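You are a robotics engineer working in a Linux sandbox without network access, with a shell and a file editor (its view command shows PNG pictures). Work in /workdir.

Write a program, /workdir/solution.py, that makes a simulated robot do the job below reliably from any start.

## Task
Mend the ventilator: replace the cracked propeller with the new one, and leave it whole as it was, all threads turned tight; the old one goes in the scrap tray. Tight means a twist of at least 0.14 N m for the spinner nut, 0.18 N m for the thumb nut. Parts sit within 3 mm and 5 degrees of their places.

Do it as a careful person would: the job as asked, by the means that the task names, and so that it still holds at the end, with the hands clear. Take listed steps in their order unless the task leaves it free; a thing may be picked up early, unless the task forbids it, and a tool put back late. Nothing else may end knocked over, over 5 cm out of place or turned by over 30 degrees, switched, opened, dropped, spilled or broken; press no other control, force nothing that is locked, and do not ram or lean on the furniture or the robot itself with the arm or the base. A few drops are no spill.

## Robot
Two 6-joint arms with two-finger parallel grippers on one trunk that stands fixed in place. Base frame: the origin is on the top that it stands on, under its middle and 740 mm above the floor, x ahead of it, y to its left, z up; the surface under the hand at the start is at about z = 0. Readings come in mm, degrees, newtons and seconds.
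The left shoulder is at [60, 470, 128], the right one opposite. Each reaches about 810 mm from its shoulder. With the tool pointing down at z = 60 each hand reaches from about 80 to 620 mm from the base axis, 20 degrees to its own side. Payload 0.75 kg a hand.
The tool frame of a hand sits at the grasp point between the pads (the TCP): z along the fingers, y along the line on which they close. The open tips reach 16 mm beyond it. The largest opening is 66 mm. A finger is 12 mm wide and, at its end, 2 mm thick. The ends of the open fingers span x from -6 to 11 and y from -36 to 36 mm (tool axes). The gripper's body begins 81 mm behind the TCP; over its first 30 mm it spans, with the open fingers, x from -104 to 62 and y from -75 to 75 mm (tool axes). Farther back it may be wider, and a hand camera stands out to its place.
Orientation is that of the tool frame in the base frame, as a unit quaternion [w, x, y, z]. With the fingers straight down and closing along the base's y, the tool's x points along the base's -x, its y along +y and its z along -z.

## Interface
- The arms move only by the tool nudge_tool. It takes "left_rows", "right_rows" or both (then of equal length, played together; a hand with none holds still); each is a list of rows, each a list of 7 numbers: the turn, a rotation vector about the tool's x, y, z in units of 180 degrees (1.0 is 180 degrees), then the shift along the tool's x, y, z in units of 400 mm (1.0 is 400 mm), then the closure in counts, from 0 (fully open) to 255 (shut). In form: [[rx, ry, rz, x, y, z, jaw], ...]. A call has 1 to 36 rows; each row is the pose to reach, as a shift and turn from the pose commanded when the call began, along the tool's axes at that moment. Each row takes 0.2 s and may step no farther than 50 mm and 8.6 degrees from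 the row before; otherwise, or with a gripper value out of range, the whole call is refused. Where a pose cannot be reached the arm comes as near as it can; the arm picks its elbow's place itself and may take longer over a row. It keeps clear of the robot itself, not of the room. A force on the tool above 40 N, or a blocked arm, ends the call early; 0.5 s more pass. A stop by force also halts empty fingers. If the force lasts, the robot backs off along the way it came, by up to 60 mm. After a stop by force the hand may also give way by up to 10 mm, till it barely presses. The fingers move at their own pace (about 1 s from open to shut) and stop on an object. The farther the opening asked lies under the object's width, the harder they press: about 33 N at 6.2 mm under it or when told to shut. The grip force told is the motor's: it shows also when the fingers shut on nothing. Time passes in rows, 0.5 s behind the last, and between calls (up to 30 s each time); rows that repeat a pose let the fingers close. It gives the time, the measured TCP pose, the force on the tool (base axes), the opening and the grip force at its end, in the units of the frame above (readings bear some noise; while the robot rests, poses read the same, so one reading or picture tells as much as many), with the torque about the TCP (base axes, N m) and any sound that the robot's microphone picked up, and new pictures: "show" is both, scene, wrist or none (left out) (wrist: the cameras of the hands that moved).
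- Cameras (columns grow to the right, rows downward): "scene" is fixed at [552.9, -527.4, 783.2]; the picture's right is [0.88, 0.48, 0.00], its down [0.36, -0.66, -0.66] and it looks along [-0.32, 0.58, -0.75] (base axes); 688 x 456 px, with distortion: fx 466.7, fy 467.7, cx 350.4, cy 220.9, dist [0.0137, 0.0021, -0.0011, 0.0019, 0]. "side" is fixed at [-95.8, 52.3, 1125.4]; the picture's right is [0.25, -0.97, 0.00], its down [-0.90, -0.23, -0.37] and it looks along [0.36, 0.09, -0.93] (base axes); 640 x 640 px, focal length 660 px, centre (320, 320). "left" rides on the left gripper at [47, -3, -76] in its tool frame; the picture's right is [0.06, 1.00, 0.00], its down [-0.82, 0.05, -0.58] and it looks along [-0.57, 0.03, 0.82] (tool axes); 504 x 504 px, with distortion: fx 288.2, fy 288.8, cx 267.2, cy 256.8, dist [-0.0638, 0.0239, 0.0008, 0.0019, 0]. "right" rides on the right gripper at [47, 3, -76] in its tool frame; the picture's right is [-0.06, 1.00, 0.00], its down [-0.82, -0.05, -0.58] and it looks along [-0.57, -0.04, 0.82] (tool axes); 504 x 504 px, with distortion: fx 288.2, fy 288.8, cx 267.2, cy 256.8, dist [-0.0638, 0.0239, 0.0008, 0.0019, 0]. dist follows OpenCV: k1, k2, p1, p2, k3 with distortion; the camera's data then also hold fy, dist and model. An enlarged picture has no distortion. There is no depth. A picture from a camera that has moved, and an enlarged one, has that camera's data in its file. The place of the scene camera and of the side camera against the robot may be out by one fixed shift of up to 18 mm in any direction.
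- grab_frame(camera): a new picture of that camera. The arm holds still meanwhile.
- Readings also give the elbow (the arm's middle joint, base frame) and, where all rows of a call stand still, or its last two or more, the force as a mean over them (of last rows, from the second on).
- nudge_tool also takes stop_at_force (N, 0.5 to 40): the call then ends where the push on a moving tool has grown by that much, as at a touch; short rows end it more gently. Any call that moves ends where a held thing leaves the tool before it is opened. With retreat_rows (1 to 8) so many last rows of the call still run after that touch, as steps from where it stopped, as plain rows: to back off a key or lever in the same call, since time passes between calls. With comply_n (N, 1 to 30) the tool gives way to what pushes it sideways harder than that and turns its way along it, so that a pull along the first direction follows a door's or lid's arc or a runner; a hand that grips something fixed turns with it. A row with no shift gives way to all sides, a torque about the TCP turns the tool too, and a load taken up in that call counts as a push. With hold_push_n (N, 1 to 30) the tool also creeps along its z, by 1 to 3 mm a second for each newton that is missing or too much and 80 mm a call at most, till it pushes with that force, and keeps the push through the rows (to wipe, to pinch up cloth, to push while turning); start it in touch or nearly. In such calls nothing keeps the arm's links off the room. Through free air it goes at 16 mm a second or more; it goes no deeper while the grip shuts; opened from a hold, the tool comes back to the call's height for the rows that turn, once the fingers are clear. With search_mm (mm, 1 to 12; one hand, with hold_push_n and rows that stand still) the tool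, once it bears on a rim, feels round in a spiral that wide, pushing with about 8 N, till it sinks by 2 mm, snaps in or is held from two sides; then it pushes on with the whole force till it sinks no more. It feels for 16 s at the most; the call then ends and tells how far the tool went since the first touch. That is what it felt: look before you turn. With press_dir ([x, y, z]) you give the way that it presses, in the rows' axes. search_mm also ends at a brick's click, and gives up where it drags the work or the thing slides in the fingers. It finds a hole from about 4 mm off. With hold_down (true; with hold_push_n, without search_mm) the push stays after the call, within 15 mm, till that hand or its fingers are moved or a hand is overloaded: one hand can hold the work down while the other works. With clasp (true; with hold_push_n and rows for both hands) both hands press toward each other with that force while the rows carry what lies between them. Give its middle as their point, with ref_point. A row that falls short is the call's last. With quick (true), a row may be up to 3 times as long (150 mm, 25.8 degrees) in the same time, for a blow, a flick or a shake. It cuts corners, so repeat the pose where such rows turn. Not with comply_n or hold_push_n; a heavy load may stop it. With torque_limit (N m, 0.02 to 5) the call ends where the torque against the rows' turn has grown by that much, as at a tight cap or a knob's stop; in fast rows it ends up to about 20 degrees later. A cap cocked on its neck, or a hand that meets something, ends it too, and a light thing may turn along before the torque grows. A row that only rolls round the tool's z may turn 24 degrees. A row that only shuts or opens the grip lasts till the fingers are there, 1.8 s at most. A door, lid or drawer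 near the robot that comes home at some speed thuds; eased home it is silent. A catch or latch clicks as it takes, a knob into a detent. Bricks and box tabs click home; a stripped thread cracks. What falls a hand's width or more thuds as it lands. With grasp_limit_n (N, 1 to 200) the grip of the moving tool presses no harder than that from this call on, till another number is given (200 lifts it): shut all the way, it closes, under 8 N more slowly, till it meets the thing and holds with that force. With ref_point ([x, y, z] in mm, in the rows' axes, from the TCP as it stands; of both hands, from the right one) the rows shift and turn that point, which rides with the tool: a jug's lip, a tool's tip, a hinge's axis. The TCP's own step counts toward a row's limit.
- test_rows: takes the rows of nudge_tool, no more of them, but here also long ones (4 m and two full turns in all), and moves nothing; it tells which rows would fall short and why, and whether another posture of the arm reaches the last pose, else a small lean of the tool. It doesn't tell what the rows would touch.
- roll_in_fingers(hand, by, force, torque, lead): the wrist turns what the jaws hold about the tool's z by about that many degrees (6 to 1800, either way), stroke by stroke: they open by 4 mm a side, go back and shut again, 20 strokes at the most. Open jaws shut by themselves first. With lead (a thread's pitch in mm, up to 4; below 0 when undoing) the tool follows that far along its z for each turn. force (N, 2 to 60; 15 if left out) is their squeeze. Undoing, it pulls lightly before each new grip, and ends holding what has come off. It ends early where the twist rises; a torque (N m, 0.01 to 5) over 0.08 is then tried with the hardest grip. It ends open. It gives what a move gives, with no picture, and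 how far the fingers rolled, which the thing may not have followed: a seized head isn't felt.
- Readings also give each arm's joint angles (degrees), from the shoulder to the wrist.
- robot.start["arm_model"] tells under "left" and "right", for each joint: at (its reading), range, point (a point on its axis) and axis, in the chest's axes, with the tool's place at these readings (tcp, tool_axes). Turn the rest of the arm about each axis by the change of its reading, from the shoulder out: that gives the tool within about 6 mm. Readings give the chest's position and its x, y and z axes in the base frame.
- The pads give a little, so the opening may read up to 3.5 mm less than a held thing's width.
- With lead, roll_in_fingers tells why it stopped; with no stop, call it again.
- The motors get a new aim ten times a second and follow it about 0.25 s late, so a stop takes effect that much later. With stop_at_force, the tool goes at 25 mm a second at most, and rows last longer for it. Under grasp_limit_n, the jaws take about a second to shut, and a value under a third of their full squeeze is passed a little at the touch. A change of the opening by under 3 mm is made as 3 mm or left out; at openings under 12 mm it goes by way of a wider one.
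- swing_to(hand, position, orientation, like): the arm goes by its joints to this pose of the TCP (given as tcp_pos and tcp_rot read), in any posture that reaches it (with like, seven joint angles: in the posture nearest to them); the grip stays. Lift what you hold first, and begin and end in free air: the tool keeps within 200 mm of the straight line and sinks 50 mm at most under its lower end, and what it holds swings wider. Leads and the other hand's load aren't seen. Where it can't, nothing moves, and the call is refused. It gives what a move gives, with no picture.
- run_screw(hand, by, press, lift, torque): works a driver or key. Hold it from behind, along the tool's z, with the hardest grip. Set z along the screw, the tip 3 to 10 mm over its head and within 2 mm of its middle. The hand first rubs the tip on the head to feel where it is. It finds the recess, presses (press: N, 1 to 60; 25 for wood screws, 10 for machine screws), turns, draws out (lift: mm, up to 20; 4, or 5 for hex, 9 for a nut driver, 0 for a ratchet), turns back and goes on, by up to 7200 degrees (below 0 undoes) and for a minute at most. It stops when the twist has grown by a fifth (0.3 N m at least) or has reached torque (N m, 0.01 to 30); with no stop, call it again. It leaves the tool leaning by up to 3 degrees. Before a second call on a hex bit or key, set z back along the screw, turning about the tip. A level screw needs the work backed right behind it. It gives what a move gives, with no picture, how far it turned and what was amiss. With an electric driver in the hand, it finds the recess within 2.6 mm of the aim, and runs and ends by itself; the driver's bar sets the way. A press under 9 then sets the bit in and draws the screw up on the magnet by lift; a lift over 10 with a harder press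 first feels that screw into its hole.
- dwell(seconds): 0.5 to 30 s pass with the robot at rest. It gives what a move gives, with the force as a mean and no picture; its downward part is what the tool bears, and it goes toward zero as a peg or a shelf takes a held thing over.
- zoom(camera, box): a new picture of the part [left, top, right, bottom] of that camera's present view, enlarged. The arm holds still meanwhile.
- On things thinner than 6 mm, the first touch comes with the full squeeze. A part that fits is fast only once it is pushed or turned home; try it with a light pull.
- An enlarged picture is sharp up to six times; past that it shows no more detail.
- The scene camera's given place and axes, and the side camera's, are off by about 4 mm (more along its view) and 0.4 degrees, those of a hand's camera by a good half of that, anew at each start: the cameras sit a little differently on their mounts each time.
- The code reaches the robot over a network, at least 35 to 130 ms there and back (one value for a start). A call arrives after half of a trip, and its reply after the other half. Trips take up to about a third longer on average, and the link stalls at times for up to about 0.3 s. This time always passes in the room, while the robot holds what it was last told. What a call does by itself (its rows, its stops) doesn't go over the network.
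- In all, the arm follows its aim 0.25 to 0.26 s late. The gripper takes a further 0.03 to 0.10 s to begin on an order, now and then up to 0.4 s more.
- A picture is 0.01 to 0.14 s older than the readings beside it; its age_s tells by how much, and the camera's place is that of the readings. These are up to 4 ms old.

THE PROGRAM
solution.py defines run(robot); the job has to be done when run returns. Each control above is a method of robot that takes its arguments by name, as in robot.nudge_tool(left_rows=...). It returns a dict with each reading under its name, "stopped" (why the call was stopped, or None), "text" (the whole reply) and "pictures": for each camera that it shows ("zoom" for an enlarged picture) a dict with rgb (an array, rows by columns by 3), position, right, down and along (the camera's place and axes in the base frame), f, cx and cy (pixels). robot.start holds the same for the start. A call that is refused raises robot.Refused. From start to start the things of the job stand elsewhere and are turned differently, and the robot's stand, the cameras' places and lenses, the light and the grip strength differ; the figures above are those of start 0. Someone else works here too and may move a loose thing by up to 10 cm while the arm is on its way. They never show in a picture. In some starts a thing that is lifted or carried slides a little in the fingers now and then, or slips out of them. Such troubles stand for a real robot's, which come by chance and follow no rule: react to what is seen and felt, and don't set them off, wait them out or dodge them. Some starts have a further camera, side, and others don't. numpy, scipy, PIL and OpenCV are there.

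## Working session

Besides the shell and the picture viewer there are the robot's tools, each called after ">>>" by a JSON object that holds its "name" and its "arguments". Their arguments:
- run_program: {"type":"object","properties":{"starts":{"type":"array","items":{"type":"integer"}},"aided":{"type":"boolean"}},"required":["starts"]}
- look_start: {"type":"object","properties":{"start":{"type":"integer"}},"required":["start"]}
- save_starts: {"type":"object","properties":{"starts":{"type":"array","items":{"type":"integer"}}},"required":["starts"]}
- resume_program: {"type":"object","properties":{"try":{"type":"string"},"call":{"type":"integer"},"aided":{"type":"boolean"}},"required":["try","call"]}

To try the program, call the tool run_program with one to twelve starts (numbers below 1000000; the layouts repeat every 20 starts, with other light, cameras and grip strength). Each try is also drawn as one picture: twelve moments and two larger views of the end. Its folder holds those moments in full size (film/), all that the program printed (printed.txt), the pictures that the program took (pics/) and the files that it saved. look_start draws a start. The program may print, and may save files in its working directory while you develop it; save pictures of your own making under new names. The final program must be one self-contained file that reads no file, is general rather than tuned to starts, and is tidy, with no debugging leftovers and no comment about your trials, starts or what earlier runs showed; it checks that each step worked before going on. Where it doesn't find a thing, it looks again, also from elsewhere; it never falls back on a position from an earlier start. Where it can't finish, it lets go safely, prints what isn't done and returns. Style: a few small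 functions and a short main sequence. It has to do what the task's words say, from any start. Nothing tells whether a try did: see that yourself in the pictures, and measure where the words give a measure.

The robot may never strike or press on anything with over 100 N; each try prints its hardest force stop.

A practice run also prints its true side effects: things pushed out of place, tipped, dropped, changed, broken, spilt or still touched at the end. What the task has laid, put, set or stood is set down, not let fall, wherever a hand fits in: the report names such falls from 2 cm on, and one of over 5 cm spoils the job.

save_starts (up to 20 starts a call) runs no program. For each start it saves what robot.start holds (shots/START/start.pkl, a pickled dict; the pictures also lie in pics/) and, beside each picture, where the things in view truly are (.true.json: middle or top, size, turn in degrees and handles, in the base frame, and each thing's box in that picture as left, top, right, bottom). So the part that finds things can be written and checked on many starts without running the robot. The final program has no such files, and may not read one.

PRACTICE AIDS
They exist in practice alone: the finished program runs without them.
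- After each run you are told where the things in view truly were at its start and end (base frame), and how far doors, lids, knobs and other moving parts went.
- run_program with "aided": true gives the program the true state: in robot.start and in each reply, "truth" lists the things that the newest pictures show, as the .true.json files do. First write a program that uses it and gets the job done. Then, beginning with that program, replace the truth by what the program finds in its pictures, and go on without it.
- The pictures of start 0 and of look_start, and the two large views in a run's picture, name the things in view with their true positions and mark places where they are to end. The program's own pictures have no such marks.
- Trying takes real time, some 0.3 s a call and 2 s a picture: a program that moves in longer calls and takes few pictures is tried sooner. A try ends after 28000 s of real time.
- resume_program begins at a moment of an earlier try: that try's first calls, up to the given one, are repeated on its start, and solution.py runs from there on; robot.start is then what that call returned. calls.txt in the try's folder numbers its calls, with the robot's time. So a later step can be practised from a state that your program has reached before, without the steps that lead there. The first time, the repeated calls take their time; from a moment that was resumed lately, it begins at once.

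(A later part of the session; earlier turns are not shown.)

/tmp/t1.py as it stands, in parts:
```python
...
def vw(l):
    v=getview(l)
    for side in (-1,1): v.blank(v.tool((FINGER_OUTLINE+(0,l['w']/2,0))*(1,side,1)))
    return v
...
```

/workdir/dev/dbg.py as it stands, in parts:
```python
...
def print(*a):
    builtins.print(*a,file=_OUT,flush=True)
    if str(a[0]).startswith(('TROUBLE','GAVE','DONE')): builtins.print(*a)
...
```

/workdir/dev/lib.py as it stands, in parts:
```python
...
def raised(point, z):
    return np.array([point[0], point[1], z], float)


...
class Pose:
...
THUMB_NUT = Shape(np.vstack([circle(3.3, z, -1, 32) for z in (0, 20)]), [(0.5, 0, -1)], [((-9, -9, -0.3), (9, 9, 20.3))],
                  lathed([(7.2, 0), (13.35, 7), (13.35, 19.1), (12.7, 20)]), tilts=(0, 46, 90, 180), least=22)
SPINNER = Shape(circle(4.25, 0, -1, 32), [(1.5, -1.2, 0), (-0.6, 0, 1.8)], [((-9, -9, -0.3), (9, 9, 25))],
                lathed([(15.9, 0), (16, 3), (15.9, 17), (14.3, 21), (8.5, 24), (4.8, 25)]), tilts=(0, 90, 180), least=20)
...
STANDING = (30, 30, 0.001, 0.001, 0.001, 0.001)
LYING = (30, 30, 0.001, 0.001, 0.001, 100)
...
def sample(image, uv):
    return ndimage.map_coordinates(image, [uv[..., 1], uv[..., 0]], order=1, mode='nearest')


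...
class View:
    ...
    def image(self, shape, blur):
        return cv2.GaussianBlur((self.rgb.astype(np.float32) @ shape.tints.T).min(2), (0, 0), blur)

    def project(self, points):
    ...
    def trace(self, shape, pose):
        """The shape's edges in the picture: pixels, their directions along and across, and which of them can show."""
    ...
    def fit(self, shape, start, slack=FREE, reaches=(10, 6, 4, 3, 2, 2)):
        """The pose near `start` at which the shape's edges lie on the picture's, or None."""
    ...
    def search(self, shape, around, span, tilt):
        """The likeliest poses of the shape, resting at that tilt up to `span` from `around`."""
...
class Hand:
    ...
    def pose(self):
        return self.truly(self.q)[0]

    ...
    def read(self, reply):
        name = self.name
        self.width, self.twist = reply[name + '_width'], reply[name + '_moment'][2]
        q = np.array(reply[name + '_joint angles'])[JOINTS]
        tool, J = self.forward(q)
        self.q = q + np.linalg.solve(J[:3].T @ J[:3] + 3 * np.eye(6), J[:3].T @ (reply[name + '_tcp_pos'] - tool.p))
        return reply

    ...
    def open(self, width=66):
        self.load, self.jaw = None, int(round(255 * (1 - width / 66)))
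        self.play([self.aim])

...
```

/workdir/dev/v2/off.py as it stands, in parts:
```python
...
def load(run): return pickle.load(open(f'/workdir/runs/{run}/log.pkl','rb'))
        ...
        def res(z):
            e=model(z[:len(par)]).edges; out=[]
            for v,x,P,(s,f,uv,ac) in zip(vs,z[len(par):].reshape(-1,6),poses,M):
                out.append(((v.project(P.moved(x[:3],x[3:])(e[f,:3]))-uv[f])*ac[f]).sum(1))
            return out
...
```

```bash
cd /workdir && cut -c1-220 runs/043_start4/dbg.txt | head -150
```

```text
  l move t=608.8 c345 to [112.67 255.2  200.  ] miss [-4.75  0.68  2.05] rot [-1.09 -0.48  0.07] F [-1.2  1.5 -1.7] w 66.0 
   find #0 THUMB_NUT [117.5  214.42  13.35] rot [-57.02  76.29  57.02] moved [ -2.3  -11.64  13.35] hits 67 0.96 truth [126.0, 229.0] foot 0.0 tilt 0 yaw 146.0
  l move t=614.8 c348 to [120.61 224.97 160.  ] miss [-0.74 -1.02 -0.1 ] rot [-0.41  0.04 -0.18] F [-0.9  0.8 -2.4] w 66.0 
  l move t=616.8 c349 to [120.61 224.97  93.35] miss [ 0.78 -2.13  0.85] rot [0.02 0.11 0.28] F [ 0.2 -2.5  0.6] w 66.0 
   find #1 THUMB_NUT [119.82 226.53   0.  ] rot [-0.    0.   66.15] moved [  2.32  12.11 -13.35] hits 86 0.96 truth [126.0, 229.0] foot 0.0 tilt 0 yaw 146.0
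  l move t=619.7 c351 to [121.39 222.84 160.  ] miss [-1.36  0.13  0.75] rot [-0.44  0.01 -0.01] F [-0.5  0.1 -1.4] w 66.0 
  l move t=624.1 c353 to [119.82 226.53 160.  ] miss [-1.28  0.32 -0.56] rot [ 0.22  0.06 -0.12] F [ 0.2 -1.9 -0.5] w 66.0 
  l move t=626.5 c354 to [119.82 226.53  51.  ] miss [-1.03 -1.08 -0.88] rot [ 0.08  0.03 -0.14] F [-0.9  3.3 -3.2] w 66.0 
   find #2 THUMB_NUT [119.34 225.84   0.  ] rot [-0.   -0.   66.15] moved [-0.48 -0.69  0.  ] hits 83 0.90 truth [126.0, 229.0] foot 0.0 tilt 0 yaw 146.0
  TAKE thumb nut [-94.92 178.57  11.  ] top [-0.  0.  1.] tool z [ 0.  0. -1.] y [-0.02 -1.    0.  ]
  l move t=630.8 c357 to [119.34 225.84  21.  ] miss [-0.52  0.65  0.7 ] rot [-0.05  0.01  0.03] F [-1.5  3.4 -2.1] w 41.0 
  l trim c360 miss [0.52 0.15 1.51]
  l close thumb nut w 25.2 g 32.9 held [-0.61 -0.5  22.49]
  l move t=637.5 c362 to [119.88 225.38  52.49] miss [ 0.46 -1.87  0.54] rot [-0.03 -0.02  0.12] F [-0.3 -1.8 -0.4] w 25.2 
  HOLD #3 thumb nut moved [ 0.73 -0.95  0.75] tilt 0.0 at [120.54 223.01  31.28] truth [127.0, 227.0] foot 31.0 tilt 0
FETCHED 0 637.5 [ 0.14  0.44 21.75] [-0. -0. -1.]
  l move t=639.8 c364 to [120.34 223.51 100.  ] miss [ 0.14  0.8  -0.13] rot [-0.21 -0.16 -0.11] F [-0.5 -1.1 -0.2] w 25.2 
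  l roll -162 t=641.7 q6 63.8 a-q -1.33 Mz -0.03 p [120.46 224.18 100.26] F [-0.5  2.8 -3.1] w 25.2 
  l move t=644.9 c366 to [157.3  301.14 100.  ] miss [-2.06 -0.7   0.49] rot [-0.68  1.04  0.43] F [1.4 0.2 0.8] w 25.2 
  l move t=646.7 c367 to [157.3  301.14  58.6 ] miss [-1.    0.67 -0.34] rot [-0.22  0.65 -0.03] F [-1.1  3.7 -2. ] w 25.2 
STATE dropped 0 (array([-127.,  291.,   12.]), 52, 55.0) t 648.1
CHECKPOINT 7_d0 call 370
  l move t=654.9 c372 to [156.63 300.72 160.  ] miss [ 0.06 -0.45  0.43] rot [-0.18  0.11  0.43] F [ 0.8 -1.  -0.2] w 65.8 
  l move t=659.2 c373 to [147.42 219.46 200.  ] miss [1.6  0.52 0.98] rot [ 0.2  -0.62  0.47] F [-0.1  0.1 -0.8] w 65.8 
   find #5 THUMB_NUT [147.49  29.19  13.35] rot [ 10.28  89.57 -10.28] moved [  -9.81 -161.95   13.35] hits 54 0.53 truth [94.0, 340.0] foot -8.0 tilt 52 yaw 55.0
  l move t=664.3 c375 to [153.51   6.53 160.  ] miss [ 7.3  -0.1  -1.21] rot [ 0.4  -0.07  0.19] F [-0.9  2.9 -0.9] w 65.8 
  l move t=666.2 c376 to [153.51   6.53  90.62] miss [ 5.04 -1.49 30.1 ] rot [-2.46 -1.8   1.73] F [-2.7  0.2 32.4] w 65.0 
   find #6 THUMB_NUT [152.48  46.49  13.35] rot [-126.23    2.28  126.23] moved [ 4.99 17.31 -0.  ] hits 46 0.82 truth [94.0, 340.0] foot -8.0 tilt 52 yaw 55.0
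  l move t=669.0 c378 to [158.56   5.04 160.  ] miss [ 0.77 -0.78 -6.51] rot [ 0.38  0.55 -0.57] F [-0.9  3.  -0.5] w 65.8 
  l move t=673.8 c379 to [131.14  47.26 160.  ] miss [-0.84 -0.57 -9.33] rot [ 1.19 -0.19 -0.57] F [ 0.4 -1.2 -1.6] w 65.8 
   >> stopped in row 5 (left hand): the force on the tool passed its limit at 47 N (the readings are from after the stop); the commanded pose is now the measured one
TROUBLE the left arm was stopped in row 5 (left hand): the force on the tool passed its limit at 47 N (the readings are from after the stop); the commanded pose is now the measured one
CHECKPOINT 7_380t call 380
STATE trouble (array([-127.,  291.,   12.]), 52, 55.0) t 675.2
  l move t=679.4 c384 to [130.59  47.04 160.  ] miss [-0.26  0.6  -2.56] rot [ 0.86  0.36 -1.09] F [-0.3 -6.7  2. ] w 45.8 
  l move t=685.1 c387 to [103.99  47.52 160.  ] miss [-0.51  0.86 -1.8 ] rot [ 0.4   0.05 -0.79] F [ 0.2 -1.4  0.2] w 65.8 
  l move t=686.7 c388 to [103.99  47.52 146.  ] miss [ 0.46  1.09 -3.21] rot [ 0.46  0.04 -0.37] F [ 0.4 -2.1 -0.5] w 65.8 
   fit #8 THUMB_NUT NONE truth [94.0, 340.0] foot -8.0 tilt 52 yaw 55.0
   fit #8 THUMB_NUT NONE truth [94.0, 340.0] foot -8.0 tilt 52 yaw 55.0
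   fit #8 THUMB_NUT NONE truth [94.0, 340.0] foot -8.0 tilt 52 yaw 55.0
  l move t=688.6 c390 to [103.99  47.52 171.  ] miss [ 0.53 -0.33  0.06] rot [-0.07 -0.01 -0.18] F [ 1.3 -6.4  2.9] w 65.8 
   fit #9 THUMB_NUT NONE truth [94.0, 340.0] foot -8.0 tilt 52 yaw 55.0
   fit #9 THUMB_NUT NONE truth [94.0, 340.0] foot -8.0 tilt 52 yaw 55.0
   fit #9 THUMB_NUT NONE truth [94.0, 340.0] foot -8.0 tilt 52 yaw 55.0
  INSPECT thumb nut None
  l move t=694.1 c393 to [146.09  75.8  200.  ] miss [ 0.37 -0.06  0.49] rot [-0.1   0.03 -0.26] F [ 0.7 -2.1  0.9] w 65.8 
   find #10 THUMB_NUT [155.21 -88.68   5.18] rot [ 40.2   33.27 -94.69] moved [   2.73 -135.17   -8.17] hits 60 0.87 truth [94.0, 340.0] foot -8.0 tilt 52 yaw 55.0
TROUBLE the left arm cannot reach [154. -96. 160.]
CHECKPOINT 7_394t call 394
STATE trouble (array([-127.,  291.,   12.]), 52, 55.0) t 694.1
  l move t=699.5 c398 to [145.85  75.72 200.81] miss [ 0.01 -0.03  0.21] rot [-0.  0.  0.] F [ 0.9  0.2 -1.6] w 45.8 
  l move t=705.2 c400 to [103.99  47.52 160.  ] miss [-0.2  -0.16 -1.25] rot [ 0.21 -0.07 -0.22] F [ 0.3 -2.  -0.6] w 65.8 
  l move t=706.8 c401 to [103.99  47.52 146.  ] miss [ 0.87  0.3  -0.51] rot [0.16 0.03 0.19] F [ 1.5 -5.   1.2] w 65.8 
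   fit #12 THUMB_NUT NONE truth [94.0, 340.0] foot -8.0 tilt 52 yaw 55.0
   fit #12 THUMB_NUT NONE truth [94.0, 340.0] foot -8.0 tilt 52 yaw 55.0
   fit #12 THUMB_NUT NONE truth [94.0, 340.0] foot -8.0 tilt 52 yaw 55.0
  l move t=708.7 c403 to [103.99  47.52 171.  ] miss [ 0.56 -0.54 -1.43] rot [ 0.21  0.05 -0.05] F [ 0.7 -5.9  2.1] w 65.8 
   fit #13 THUMB_NUT NONE truth [94.0, 340.0] foot -8.0 tilt 52 yaw 55.0
   fit #13 THUMB_NUT NONE truth [94.0, 340.0] foot -8.0 tilt 52 yaw 55.0
   fit #13 THUMB_NUT NONE truth [94.0, 340.0] foot -8.0 tilt 52 yaw 55.0
  INSPECT thumb nut None
  l move t=714.2 c406 to [146.82 -39.39 185.  ] miss [-0.84 -0.43 -0.55] rot [ 0.23  0.09 -0.03] F [-1.9  7.5 -3.1] w 65.8 
   find #14 THUMB_NUT [194.74 -33.01  13.35] rot [-126.31    2.13  126.31] moved [39.53 55.67  8.17] hits 53 0.82 truth [94.0, 340.0] foot -8.0 tilt 52 yaw 55.0
TROUBLE the left arm cannot reach [183. -53.  91.]
CHECKPOINT 7_407t call 407
STATE trouble (array([-127.,  291.,   12.]), 52, 55.0) t 714.2
  l move t=719.9 c411 to [145.8  -40.14 185.06] miss [-0.01 -0.06 -0.01] rot [-0.03 -0.01 -0.  ] F [ 0.9 -1.5  0.7] w 45.8 
  l move t=725.5 c413 to [103.99  47.52 160.  ] miss [-0.31  0.27 -1.04] rot [-0.07 -0.01 -0.28] F [-0.8 -3.4 -0.7] w 65.8 
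  l move t=727.1 c414 to [103.99  47.52 146.  ] miss [0.38 0.45 2.27] rot [-0.39 -0.04  0.22] F [-0.2  0.8 -0.3] w 65.8 
   fit #16 THUMB_NUT NONE truth [94.0, 340.0] foot -8.0 tilt 52 yaw 55.0
   fit #16 THUMB_NUT NONE truth [94.0, 340.0] foot -8.0 tilt 52 yaw 55.0
   fit #16 THUMB_NUT NONE truth [94.0, 340.0] foot -8.0 tilt 52 yaw 55.0
  l move t=728.8 c416 to [103.99  47.52 171.  ] miss [-1.16  1.62 -1.02] rot [ 0.21  0.02 -0.28] F [ 0.   2.2 -2.7] w 65.8 
   fit #17 THUMB_NUT NONE truth [94.0, 340.0] foot -8.0 tilt 52 yaw 55.0
   fit #17 THUMB_NUT NONE truth [94.0, 340.0] foot -8.0 tilt 52 yaw 55.0
   fit #17 THUMB_NUT NONE truth [94.0, 340.0] foot -8.0 tilt 52 yaw 55.0
  INSPECT thumb nut None
  l move t=734.1 c419 to [186.99  -4.03 200.  ] miss [-1.27  0.16  0.47] rot [0.14 0.09 0.24] F [-2.   7.2 -4.2] w 65.8 
   find #18 THUMB_NUT [152.89 -47.57  13.35] rot [ 3.92 89.94 -3.92] moved [-41.85 -14.56   0.  ] hits 45 0.69 truth [94.0, 340.0] foot -8.0 tilt 52 yaw 55.0
TROUBLE the left arm cannot reach [162. -69.  91.]
CHECKPOINT 7_420t call 420
STATE trouble (array([-127.,  291.,   12.]), 52, 55.0) t 734.1
  l move t=739.8 c424 to [186.    -4.04 201.16] miss [ 0.2  -0.12  0.5 ] rot [-0.07 -0.02  0.02] F [-1.5  7.8 -5.1] w 45.8 
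  l move t=745.3 c426 to [103.99  47.52 160.  ] miss [0.9  0.67 0.05] rot [-0.14 -0.01  0.1 ] F [ 0.3 -2.5  0.9] w 65.8 
  l move t=747.1 c427 to [103.99  47.52 146.  ] miss [ 0.18 -0.31 -0.74] rot [0.03 0.01 0.19] F [ 0.5 -5.7  0.7] w 65.8 
   fit #20 THUMB_NUT NONE truth [94.0, 340.0] foot -8.0 tilt 52 yaw 55.0
   fit #20 THUMB_NUT NONE truth [94.0, 340.0] foot -8.0 tilt 52 yaw 55.0
   fit #20 THUMB_NUT NONE truth [94.0, 340.0] foot -8.0 tilt 52 yaw 55.0
  l move t=749.0 c429 to [103.99  47.52 171.  ] miss [ 0.05  0.22 -1.83] rot [ 0.04  0.02 -0.32] F [-0.6  0.7 -1.8] w 65.8 
   fit #21 THUMB_NUT NONE truth [94.0, 340.0] foot -8.0 tilt 52 yaw 55.0
   fit #21 THUMB_NUT NONE truth [94.0, 340.0] foot -8.0 tilt 52 yaw 55.0
   fit #21 THUMB_NUT NONE truth [94.0, 340.0] foot -8.0 tilt 52 yaw 55.0
  INSPECT thumb nut None
  l move t=754.6 c432 to [147.6  -18.04 200.  ] miss [ 0.17  0.51 -0.13] rot [ 0.14 -0.02 -0.12] F [ 0.   3.2 -1.9] w 65.8 
   find #22 THUMB_NUT [140.39  -8.    13.35] rot [ 0.52 90.   -0.52] moved [-12.5   39.57  -0.  ] hits 33 0.51 truth [94.0, 340.0] foot -8.0 tilt 52 yaw 55.0
  l move t=761.7 c434 to [130.96 -11.49 160.  ] miss [ 0.14 -1.12 -3.42] rot [ 0.28  0.28 -0.04] F [ 0.4 -9.3  0.8] w 65.8 
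   >> stopped in row 6 (left hand): the force on the tool passed its limit at 41 N (the readings are from after the stop); the commanded pose is now the measured one
TROUBLE the left arm was stopped in row 6 (left hand): the force on the tool passed its limit at 41 N (the readings are from after the stop); the commanded pose is now the measured one
CHECKPOINT 7_435t call 435
STATE trouble (array([-127.,  291.,   12.]), 52, 55.0) t 763.5
  l move t=767.5 c439 to [129.91 -11.4  160.  ] miss [-0.45 -0.22  0.32] rot [-0.56  0.24 -0.29] F [-0.8  1.  -2.6] w 45.8 
  l move t=772.8 c442 to [103.99  47.52 160.  ] miss [0.39 0.26 2.98] rot [-0.52  0.14 -0.06] F [-0.2 -1.9 -0.1] w 65.8 
  l move t=774.4 c443 to [103.99  47.52 146.  ] miss [-1.12  0.68  2.95] rot [-0.46 -0.05  0.12] F [-0.7  4.3 -1.4] w 65.8 
   fit #24 THUMB_NUT NONE truth [94.0, 340.0] foot -8.0 tilt 52 yaw 55.0
   fit #24 THUMB_NUT NONE truth [94.0, 340.0] foot -8.0 tilt 52 yaw 55.0
   fit #24 THUMB_NUT NONE truth [94.0, 340.0] foot -8.0 tilt 52 yaw 55.0
  l move t=776.1 c445 to [103.99  47.52 171.  ] miss [ 1.04 -0.63  0.25] rot [-0.06  0.   -0.11] F [ 0.5 -4.9  1.4] w 65.8 
   fit #25 THUMB_NUT NONE truth [94.0, 340.0] foot -8.0 tilt 52 yaw 55.0
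   fit #25 THUMB_NUT NONE truth [94.0, 340.0] foot -8.0 tilt 52 yaw 55.0
   fit #25 THUMB_NUT NONE truth [94.0, 340.0] foot -8.0 tilt 52 yaw 55.0
  INSPECT thumb nut None
  l move t=781.6 c448 to [135.42  21.59 200.  ] miss [-0.43  0.69  1.19] rot [-0.09 -0.06 -0.1 ] F [0.1 0.1 0.1] w 65.8 
   find #26 THUMB_NUT [148.13 -59.99  13.35] rot [ 8.1  89.74 -8.1 ] moved [  7.74 -52.     0.  ] hits 45 0.65 truth [94.0, 340.0] foot -8.0 tilt 52 yaw 55.0
TROUBLE the left arm cannot reach [155. -82.  91.]
CHECKPOINT 7_449t call 449
STATE trouble (array([-127.,  291.,   12.]), 52, 55.0) t 781.6
  l move t=787.0 c453 to [135.08  22.18 201.38] miss [-0.01  0.05  0.01] rot [-0.04 -0.01 -0.  ] F [-0.9 -3.4  1.6] w 45.8 
  l move t=792.5 c455 to [103.99  47.52 160.  ] miss [ 0.4  -0.67 -0.63] rot [-0.16 -0.01 -0.09] F [ 0.   0.2 -1.3] w 65.8 
  l move t=794.1 c456 to [103.99  47.52 146.  ] miss [ 0.09 -1.36  1.05] rot [-0.17  0.   -0.03] F [ 0.5 -5.2  2.6] w 65.8 
   fit #28 THUMB_NUT NONE truth [94.0, 340.0] foot -8.0 tilt 52 yaw 55.0
   fit #28 THUMB_NUT NONE truth [94.0, 340.0] foot -8.0 tilt 52 yaw 55.0
   fit #28 THUMB_NUT NONE truth [94.0, 340.0] foot -8.0 tilt 52 yaw 55.0
  l move t=795.9 c458 to [103.99  47.52 171.  ] miss [-0.17  0.27 -0.46] rot [0.13 0.   0.23] F [ 0.3 -1.5 -0.4] w 65.8 
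   fit #29 THUMB_NUT NONE truth [94.0, 340.0] foot -8.0 tilt 52 yaw 55.0
   fit #29 THUMB_NUT NONE truth [94.0, 340.0] foot -8.0 tilt 52 yaw 55.0
   fit #29 THUMB_NUT NONE truth [94.0, 340.0] foot -8.0 tilt 52 yaw 55.0
  INSPECT thumb nut None
  l move t=801.5 c461 to [143.21 -30.4  200.  ] miss [-1.19 -0.18  0.17] rot [0.25 0.08 0.13] F [-0.3 -2.3  0.1] w 65.8 
   find #30 THUMB_NUT [159.87   7.08  13.35] rot [ 80.92  60.94 -80.92] moved [11.74 67.07 -0.  ] hits 55 0.71 truth [94.0, 340.0] foot -8.0 tilt 52 yaw 55.0
  l move t=806.4 c463 to [151.11 -23.39 160.  ] miss [ 0.99 -0.46  0.51] rot [-0.09  0.    0.13] F [-1.6  6.6 -2.1] w 65.8 
  l move t=808.4 c464 to [151.11 -23.39  90.62] miss [ 0.2   0.13 31.05] rot [-2.6  -1.17  1.34] F [-3.3  2.9 27.7] w 65.0 
   find #31 THUMB_NUT NONE truth [94.0, 340.0] foot -8.0 tilt 52 yaw 55.0
  l move t=811.1 c466 to [151.3  -23.26 160.  ] miss [-0.38 -0.55 -7.24] rot [ 0.65  0.43 -0.55] F [-0.3  3.9 -1.9] w 65.8 
  l move t=813.9 c467 to [153.54  36.41 200.  ] miss [ 0.59 -0.23 -4.89] rot [ 0.12  0.39 -0.31] F [ 1.9 -7.8  3. ] w 65.8 
   find #32 THUMB_NUT [168.83 -70.83  13.35] rot [ 0.74 90.   -0.74] moved [  8.97 -77.91  -0.  ] hits 52 0.80 truth [94.0, 340.0] foot -8.0 tilt 52 yaw 55.0
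TROUBLE the left arm cannot reach [180. -81.  52.]
CHECKPOINT 7_468t call 468
STATE trouble (array([-127.,  291.,   12.]), 52, 55.0) t 813.9
GAVE UP
```

```bash
cd /workdir && cat dev/sheet.py dev/off.py /tmp/t1.py /tmp/t4.py; python3 dev/sheet.py runs/043_start4 3 500 0 1 5 6 10 14
```

```text
import pickle, cv2, numpy as np, sys
def sheet(ims,cols=3,size=500,out='/tmp/a.png'):
    o=[]
    for im in ims:
        h,w=im.shape[:2]; k=size/max(h,w); im=cv2.resize(im,None,fx=k,fy=k,interpolation=cv2.INTER_AREA if k<1 else cv2.INTER_CUBIC)
        b=np.zeros((size,size,3),np.uint8); b[:im.shape[0],:im.shape[1]]=im[:size,:size]; o.append(b)
    while len(o)%cols: o.append(o[0]*0)
    cv2.imwrite(out,np.vstack([np.hstack(o[i:i+cols]) for i in range(0,len(o),cols)]))
if __name__=='__main__':
    L=pickle.load(open(sys.argv[1]+'/log.pkl','rb'))
    if len(sys.argv)==2: print([(i,l['tag']) for i,l in enumerate(L)]); sys.exit()
    ims=[]
    for t in sys.argv[4:]:
        l=L[int(t)] if t.lstrip('-').isdigit() else [x for x in L if x['tag']==t][0]
        im=l['pic']['rgb'][:,:,::-1].copy(); cv2.putText(im,t+' '+l['tag'],(5,15),0,0.5,(255,255,0),1); ims.append(im)
    sheet(ims,int(sys.argv[2]),int(sys.argv[3]))
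# offline helpers
import sys,pickle,os
exec(open('/workdir/dev/lib.py').read())
if os.path.exists('/workdir/dev/job.py'): exec(open('/workdir/dev/job.py').read())
sys.path.insert(0,'/workdir/dev')
from sheet import sheet
np.set_printoptions(precision=2, suppress=True, linewidth=220)
def load(run): return pickle.load(open(f'/workdir/runs/{run}/log.pkl','rb'))
def getview(l):
    v=View(l['pic'])
    if 'cam' in l: v.pose=Pose(*l['cam'])
    v.tag=l['tag']
    if 'p' in l: v.tool=Pose(l['p'],l['R'])
    return v
def views(run,*tags):
    L=load(run); return [getview(L[t] if isinstance(t,int) else [l for l in L if l['tag']==t][0]) for t in tags]
def draw(v,items,k=2,crop=None,solids=()):
    im=cv2.resize(v.rgb[:,:,::-1].copy(),None,fx=k,fy=k,interpolation=cv2.INTER_CUBIC)
    for it in items:
        e,pose=it[:2]; col=it[2] if len(it)>2 else (255,0,255)
        e=np.atleast_2d(np.array(e,float))
        uv=v.project(pose(e[:,:3]))
        for p in (uv+0.5)*k-0.5:
            if np.abs(p).max()<1e4: cv2.circle(im,tuple((p*16).astype(int)),20,col,-1,cv2.LINE_AA,4)
    if crop is not None:
        c=((v.project(np.array(crop[0],float))+0.5)*k).astype(int); r=int(crop[1]*k)
        im=cv2.copyMakeBorder(im,r,r,r,r,cv2.BORDER_CONSTANT); c=np.clip(c,0,np.array(v.size)*k); im=im[c[1]:c[1]+2*r,c[0]:c[0]+2*r].copy()
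    cv2.putText(im,v.tag,(5,15),0,0.5,(255,255,0),1)
    return im

def bundle(vs,model,par,poses,prior,slack,reaches=(6,4,3,2,2,2)):
    par=np.array(par,float); p0=par.copy(); X=np.zeros((len(vs),6)); prior=np.array(prior,float); slack=np.array(slack,float)
    for reach in reaches:
        sh=model(par)
        M=[v.match(sh,P.moved(x[:3],x[3:]),reach,v.image(sh,0.7)) for v,x,P in zip(vs,X,poses)]
        def res(z):
            e=model(z[:len(par)]).edges; out=[]
            for v,x,P,(s,f,uv,ac) in zip(vs,z[len(par):].reshape(-1,6),poses,M):
                out.append(((v.project(P.moved(x[:3],x[3:])(e[f,:3]))-uv[f])*ac[f]).sum(1))
            return out
        def cost(z):
            k=max(reach/5,0.7); r=np.concatenate(res(z))/k
            return np.r_[k*np.sign(r)*np.sqrt(np.log1p(r*r)),(z[len(par):].reshape(-1,6)/slack).ravel(),(z[:len(par)]-p0)/prior]
        z=least_squares(cost,np.r_[par,X.ravel()],method='lm').x; par,X=z[:len(par)],z[len(par):].reshape(-1,6)
    for v,x,r,m in zip(vs,X,res(z),M): print(v.tag,x,'hits',(abs(r)<1).sum(),'of',m[0].sum(),'med',np.median(abs(r)).round(2))
    print('par',par)
    return par,[P.moved(x[:3],x[3:]) for x,P in zip(X,poses)]
exec(open('/workdir/dev/off.py').read())
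import time
def vw(l):
    v=getview(l)
    for side in (-1,1): v.blank(v.tool((FINGER_OUTLINE+(0,l['w']/2,0))*(1,side,1)))
    return v
def report(run,sh,name,idx,span=30,pics=None):
    L=load(run)
    for i in idx:
        l=L[i]; v=vw(l); t=l['truth'][name]; a=Pose((t['centre'][0]-5,t['centre'][1]-5,0)); out=[]; t0=time.time(); best=None
        for tilt in sh.tilts:
            f=[v.fit(sh,p,LYING if tilt%180 else STANDING,(5,3,2,2)) for p in v.search(sh,a,span,tilt)]
            b=max(filter(None,f),key=lambda p:p.match,default=None)
            out.append(f'{tilt}: '+(f'{b.match:.2f} h{b.hits} s{b.share:.2f} y{np.degrees(np.arctan2(b.R[1,2],b.R[0,2])):.0f}' if b else '-'))
            if b and (not best or b.match>best.match): best=b; bt=tilt
        print(run,i,l['tag'][:14],'T',t['tilt'],'=>',best and bt,'' if best and abs(bt-t['tilt'])<8 else 'WRONG','|',' | '.join(out),f'{time.time()-t0:.1f}s')
        if pics is not None and best: pics.append(draw(v,[(sh.edges[v.trace(sh,best)[3]],best)],4,(best((0,0,11)),55)))
if __name__=='__main__':
    P=[]
    report('035_start113',THUMB_NUT,'thumb nut',[5,6,7,8,9,10,11,14,15,16,17,18,19],pics=P)
    report('036_start113',SPINNER,'spinner nut',[5,6,7,8,9,10,11,14,15,16,17,18,19,23,26,27,28,29,30,31],pics=P)
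    sheet(P[::2],6,260)
exec(open('/tmp/t1.py').read().split("if __name__")[0])
report('035_start113',THUMB_NUT,'thumb nut',[5,6,7,8,9,10,11,14,15,16,17,18,19])
report('039_start113',THUMB_NUT,'thumb nut',[2,3,4,5,7,8,9,10,12,13,14,15,17,18,19,20,23])
report('036_start113',SPINNER,'spinner nut',[5,7,9,10,11,14,15,16,17,18,19,23,26,27,28,29,30,31])
report('040_start117',SPINNER,'spinner nut',[2,3,4,12,13,14,15,22,23,37,38,39,40])
```

View /tmp/a.png

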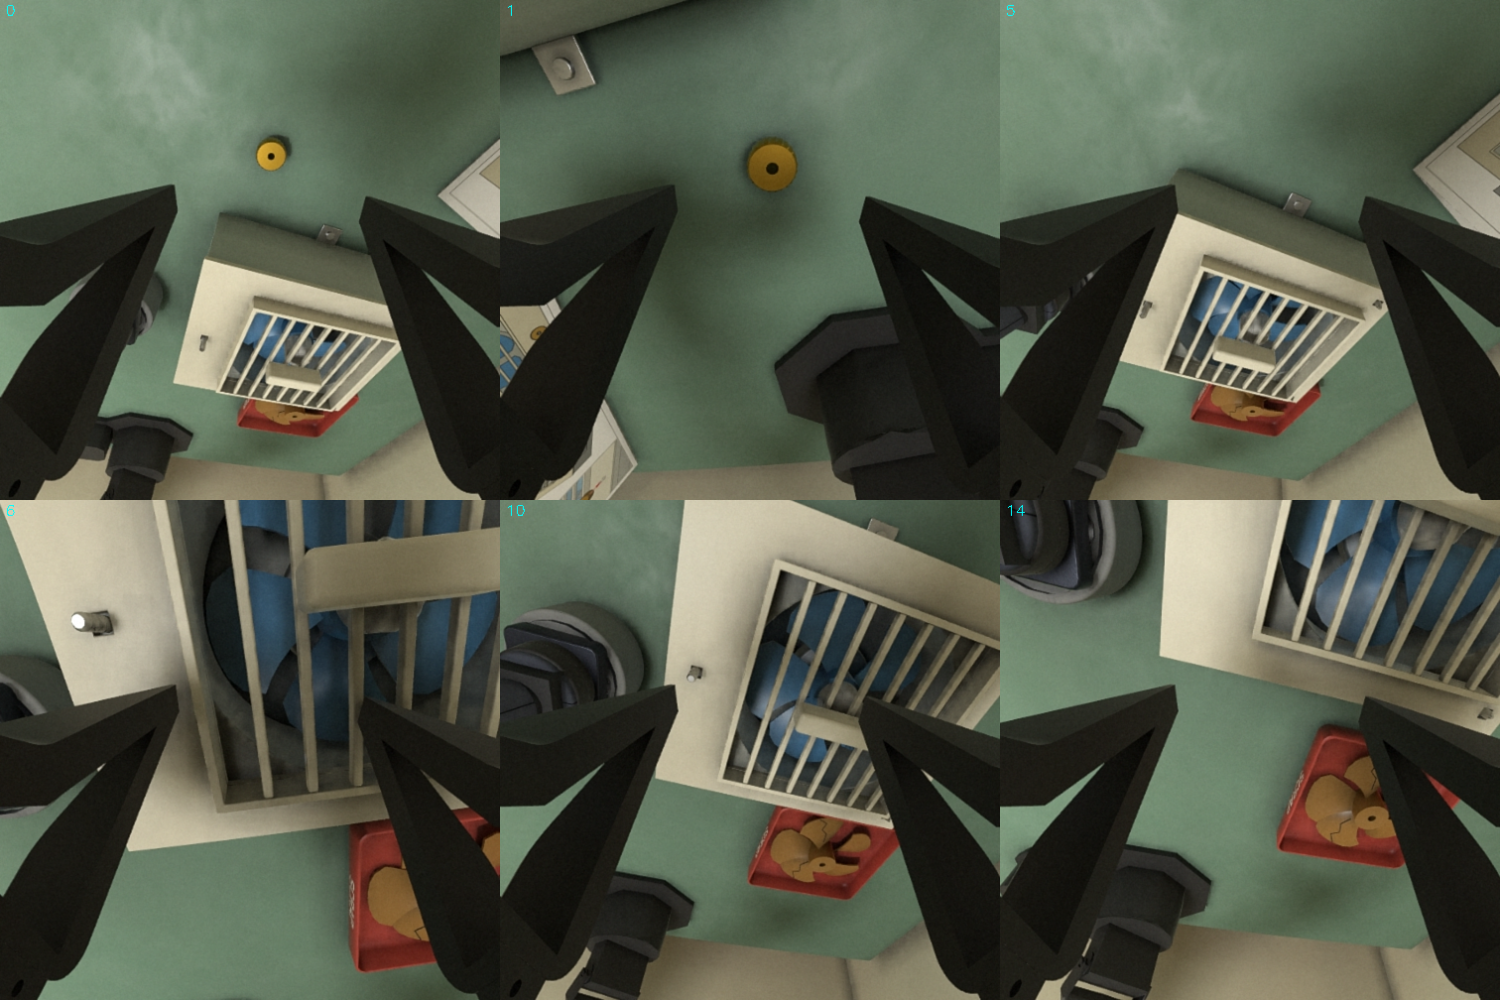

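```bash
cd /workdir && nproc && free -g | head -2 && cat > /tmp/t5.py <<'E'
exec(open('/tmp/t1.py').read().split("if __name__")[0])
import glob
from multiprocessing import Pool
cv2.setNumThreads(1)
def feats(v,sh,p):
    im=v.image(sh,0.7); uv,al,ac,shows=v.trace(sh,p); shows[sh.rounded:]=False
    uv,ac=uv[shows],ac[shows]; c=uv.mean(0)
    ok=lambda w:((w>2)&(w<v.size-3)).all(1)&(sample(v.clear,w)>0)
    inn=np.vstack([c+(uv-c)*k for k in (0.5,0.75)]); out=np.vstack([c+(uv-c)*k for k in (1.25,1.5)])
    a,b=sample(im,inn[ok(inn)]),sample(im,out[ok(out)])
    rgb=np.array([np.median(sample(v.rgb[...,k].astype(float),inn[ok(inn)])) for k in range(3)]) if len(a) else np.zeros(3)
    q=lambda x:np.percentile(x,[10,25,50,75,90]) if len(x) else np.zeros(5)
    return dict(inn=q(a),out=q(b),rgb=rgb,vis=ok(uv).mean(),auc=(a[:,None]>b[None]).mean() if len(a)*len(b) else 0)
def job(a):
    run,idx=a; L=load(run); res=[]
    for i in idx:
        l=L[i]; v=vw(l)
        d=v.pose.R@np.array([0,-0.3,1]); 
        if d[2]>-0.3: continue
        c=v.pose.p-d*v.pose.p[2]/d[2]
        for sh,name in ((THUMB_NUT,'thumb nut'),(SPINNER,'spinner nut')):
            t=l['truth'].get(name); span=160 if l['p'][2]>150 else 40
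            for tilt in sh.tilts:
                for s in v.search(sh,Pose(raised(c,0)),span,tilt):
                    p=v.fit(sh,s,LYING if tilt%180 else STANDING,(5,3,2,2))
                    if p:
                        m=p((0,0,11)); dist=999 if not t else np.linalg.norm(v.project(m)-v.project(np.array(t['centre'])))/288*np.linalg.norm(m-v.pose.p)
                        res.append(dict(run=run,i=i,name=name,tilt=tilt,m=m,dist=dist,t=t and (t['centre'],t['tilt']),match=p.match,hits=p.hits,share=p.share,h=l['p'][2],pose=(p.p,p.R),**feats(v,sh,p)))
    return res
if __name__=='__main__':
    jobs=[]
    for d in sorted(glob.glob('/workdir/runs/04[13]_*')+glob.glob('/workdir/runs/029_*')+glob.glob('/workdir/runs/03[5-9]_*')+glob.glob('/workdir/runs/040_*')):
        run=d.split('/')[-1]
        try: L=load(run)
        except Exception: continue
        idx=[i for i,l in enumerate(L) if l.get('hand')=='left' and 'truth' in l and 'held' not in l and l['w']>60 and (l['tag'] or run[:3] not in('041','029'))]
        for k in range(0,len(idx),6): jobs.append((run,idx[k:k+6]))
    print(len(jobs),sum(len(j[1]) for j in jobs),flush=True)
    with Pool(os.cpu_count()) as P: R=sum(P.map(job,jobs,1),[])
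    pickle.dump(R,open('/tmp/fp.pkl','wb')); print(len(R))
E
OMP_NUM_THREADS=1 OPENBLAS_NUM_THREADS=1 timeout 570 python3 /tmp/t5.py
```

```text
2
               total        used        free      shared  buff/cache   available
Mem:               3           0           3           0           0           3
74 354
2081
```

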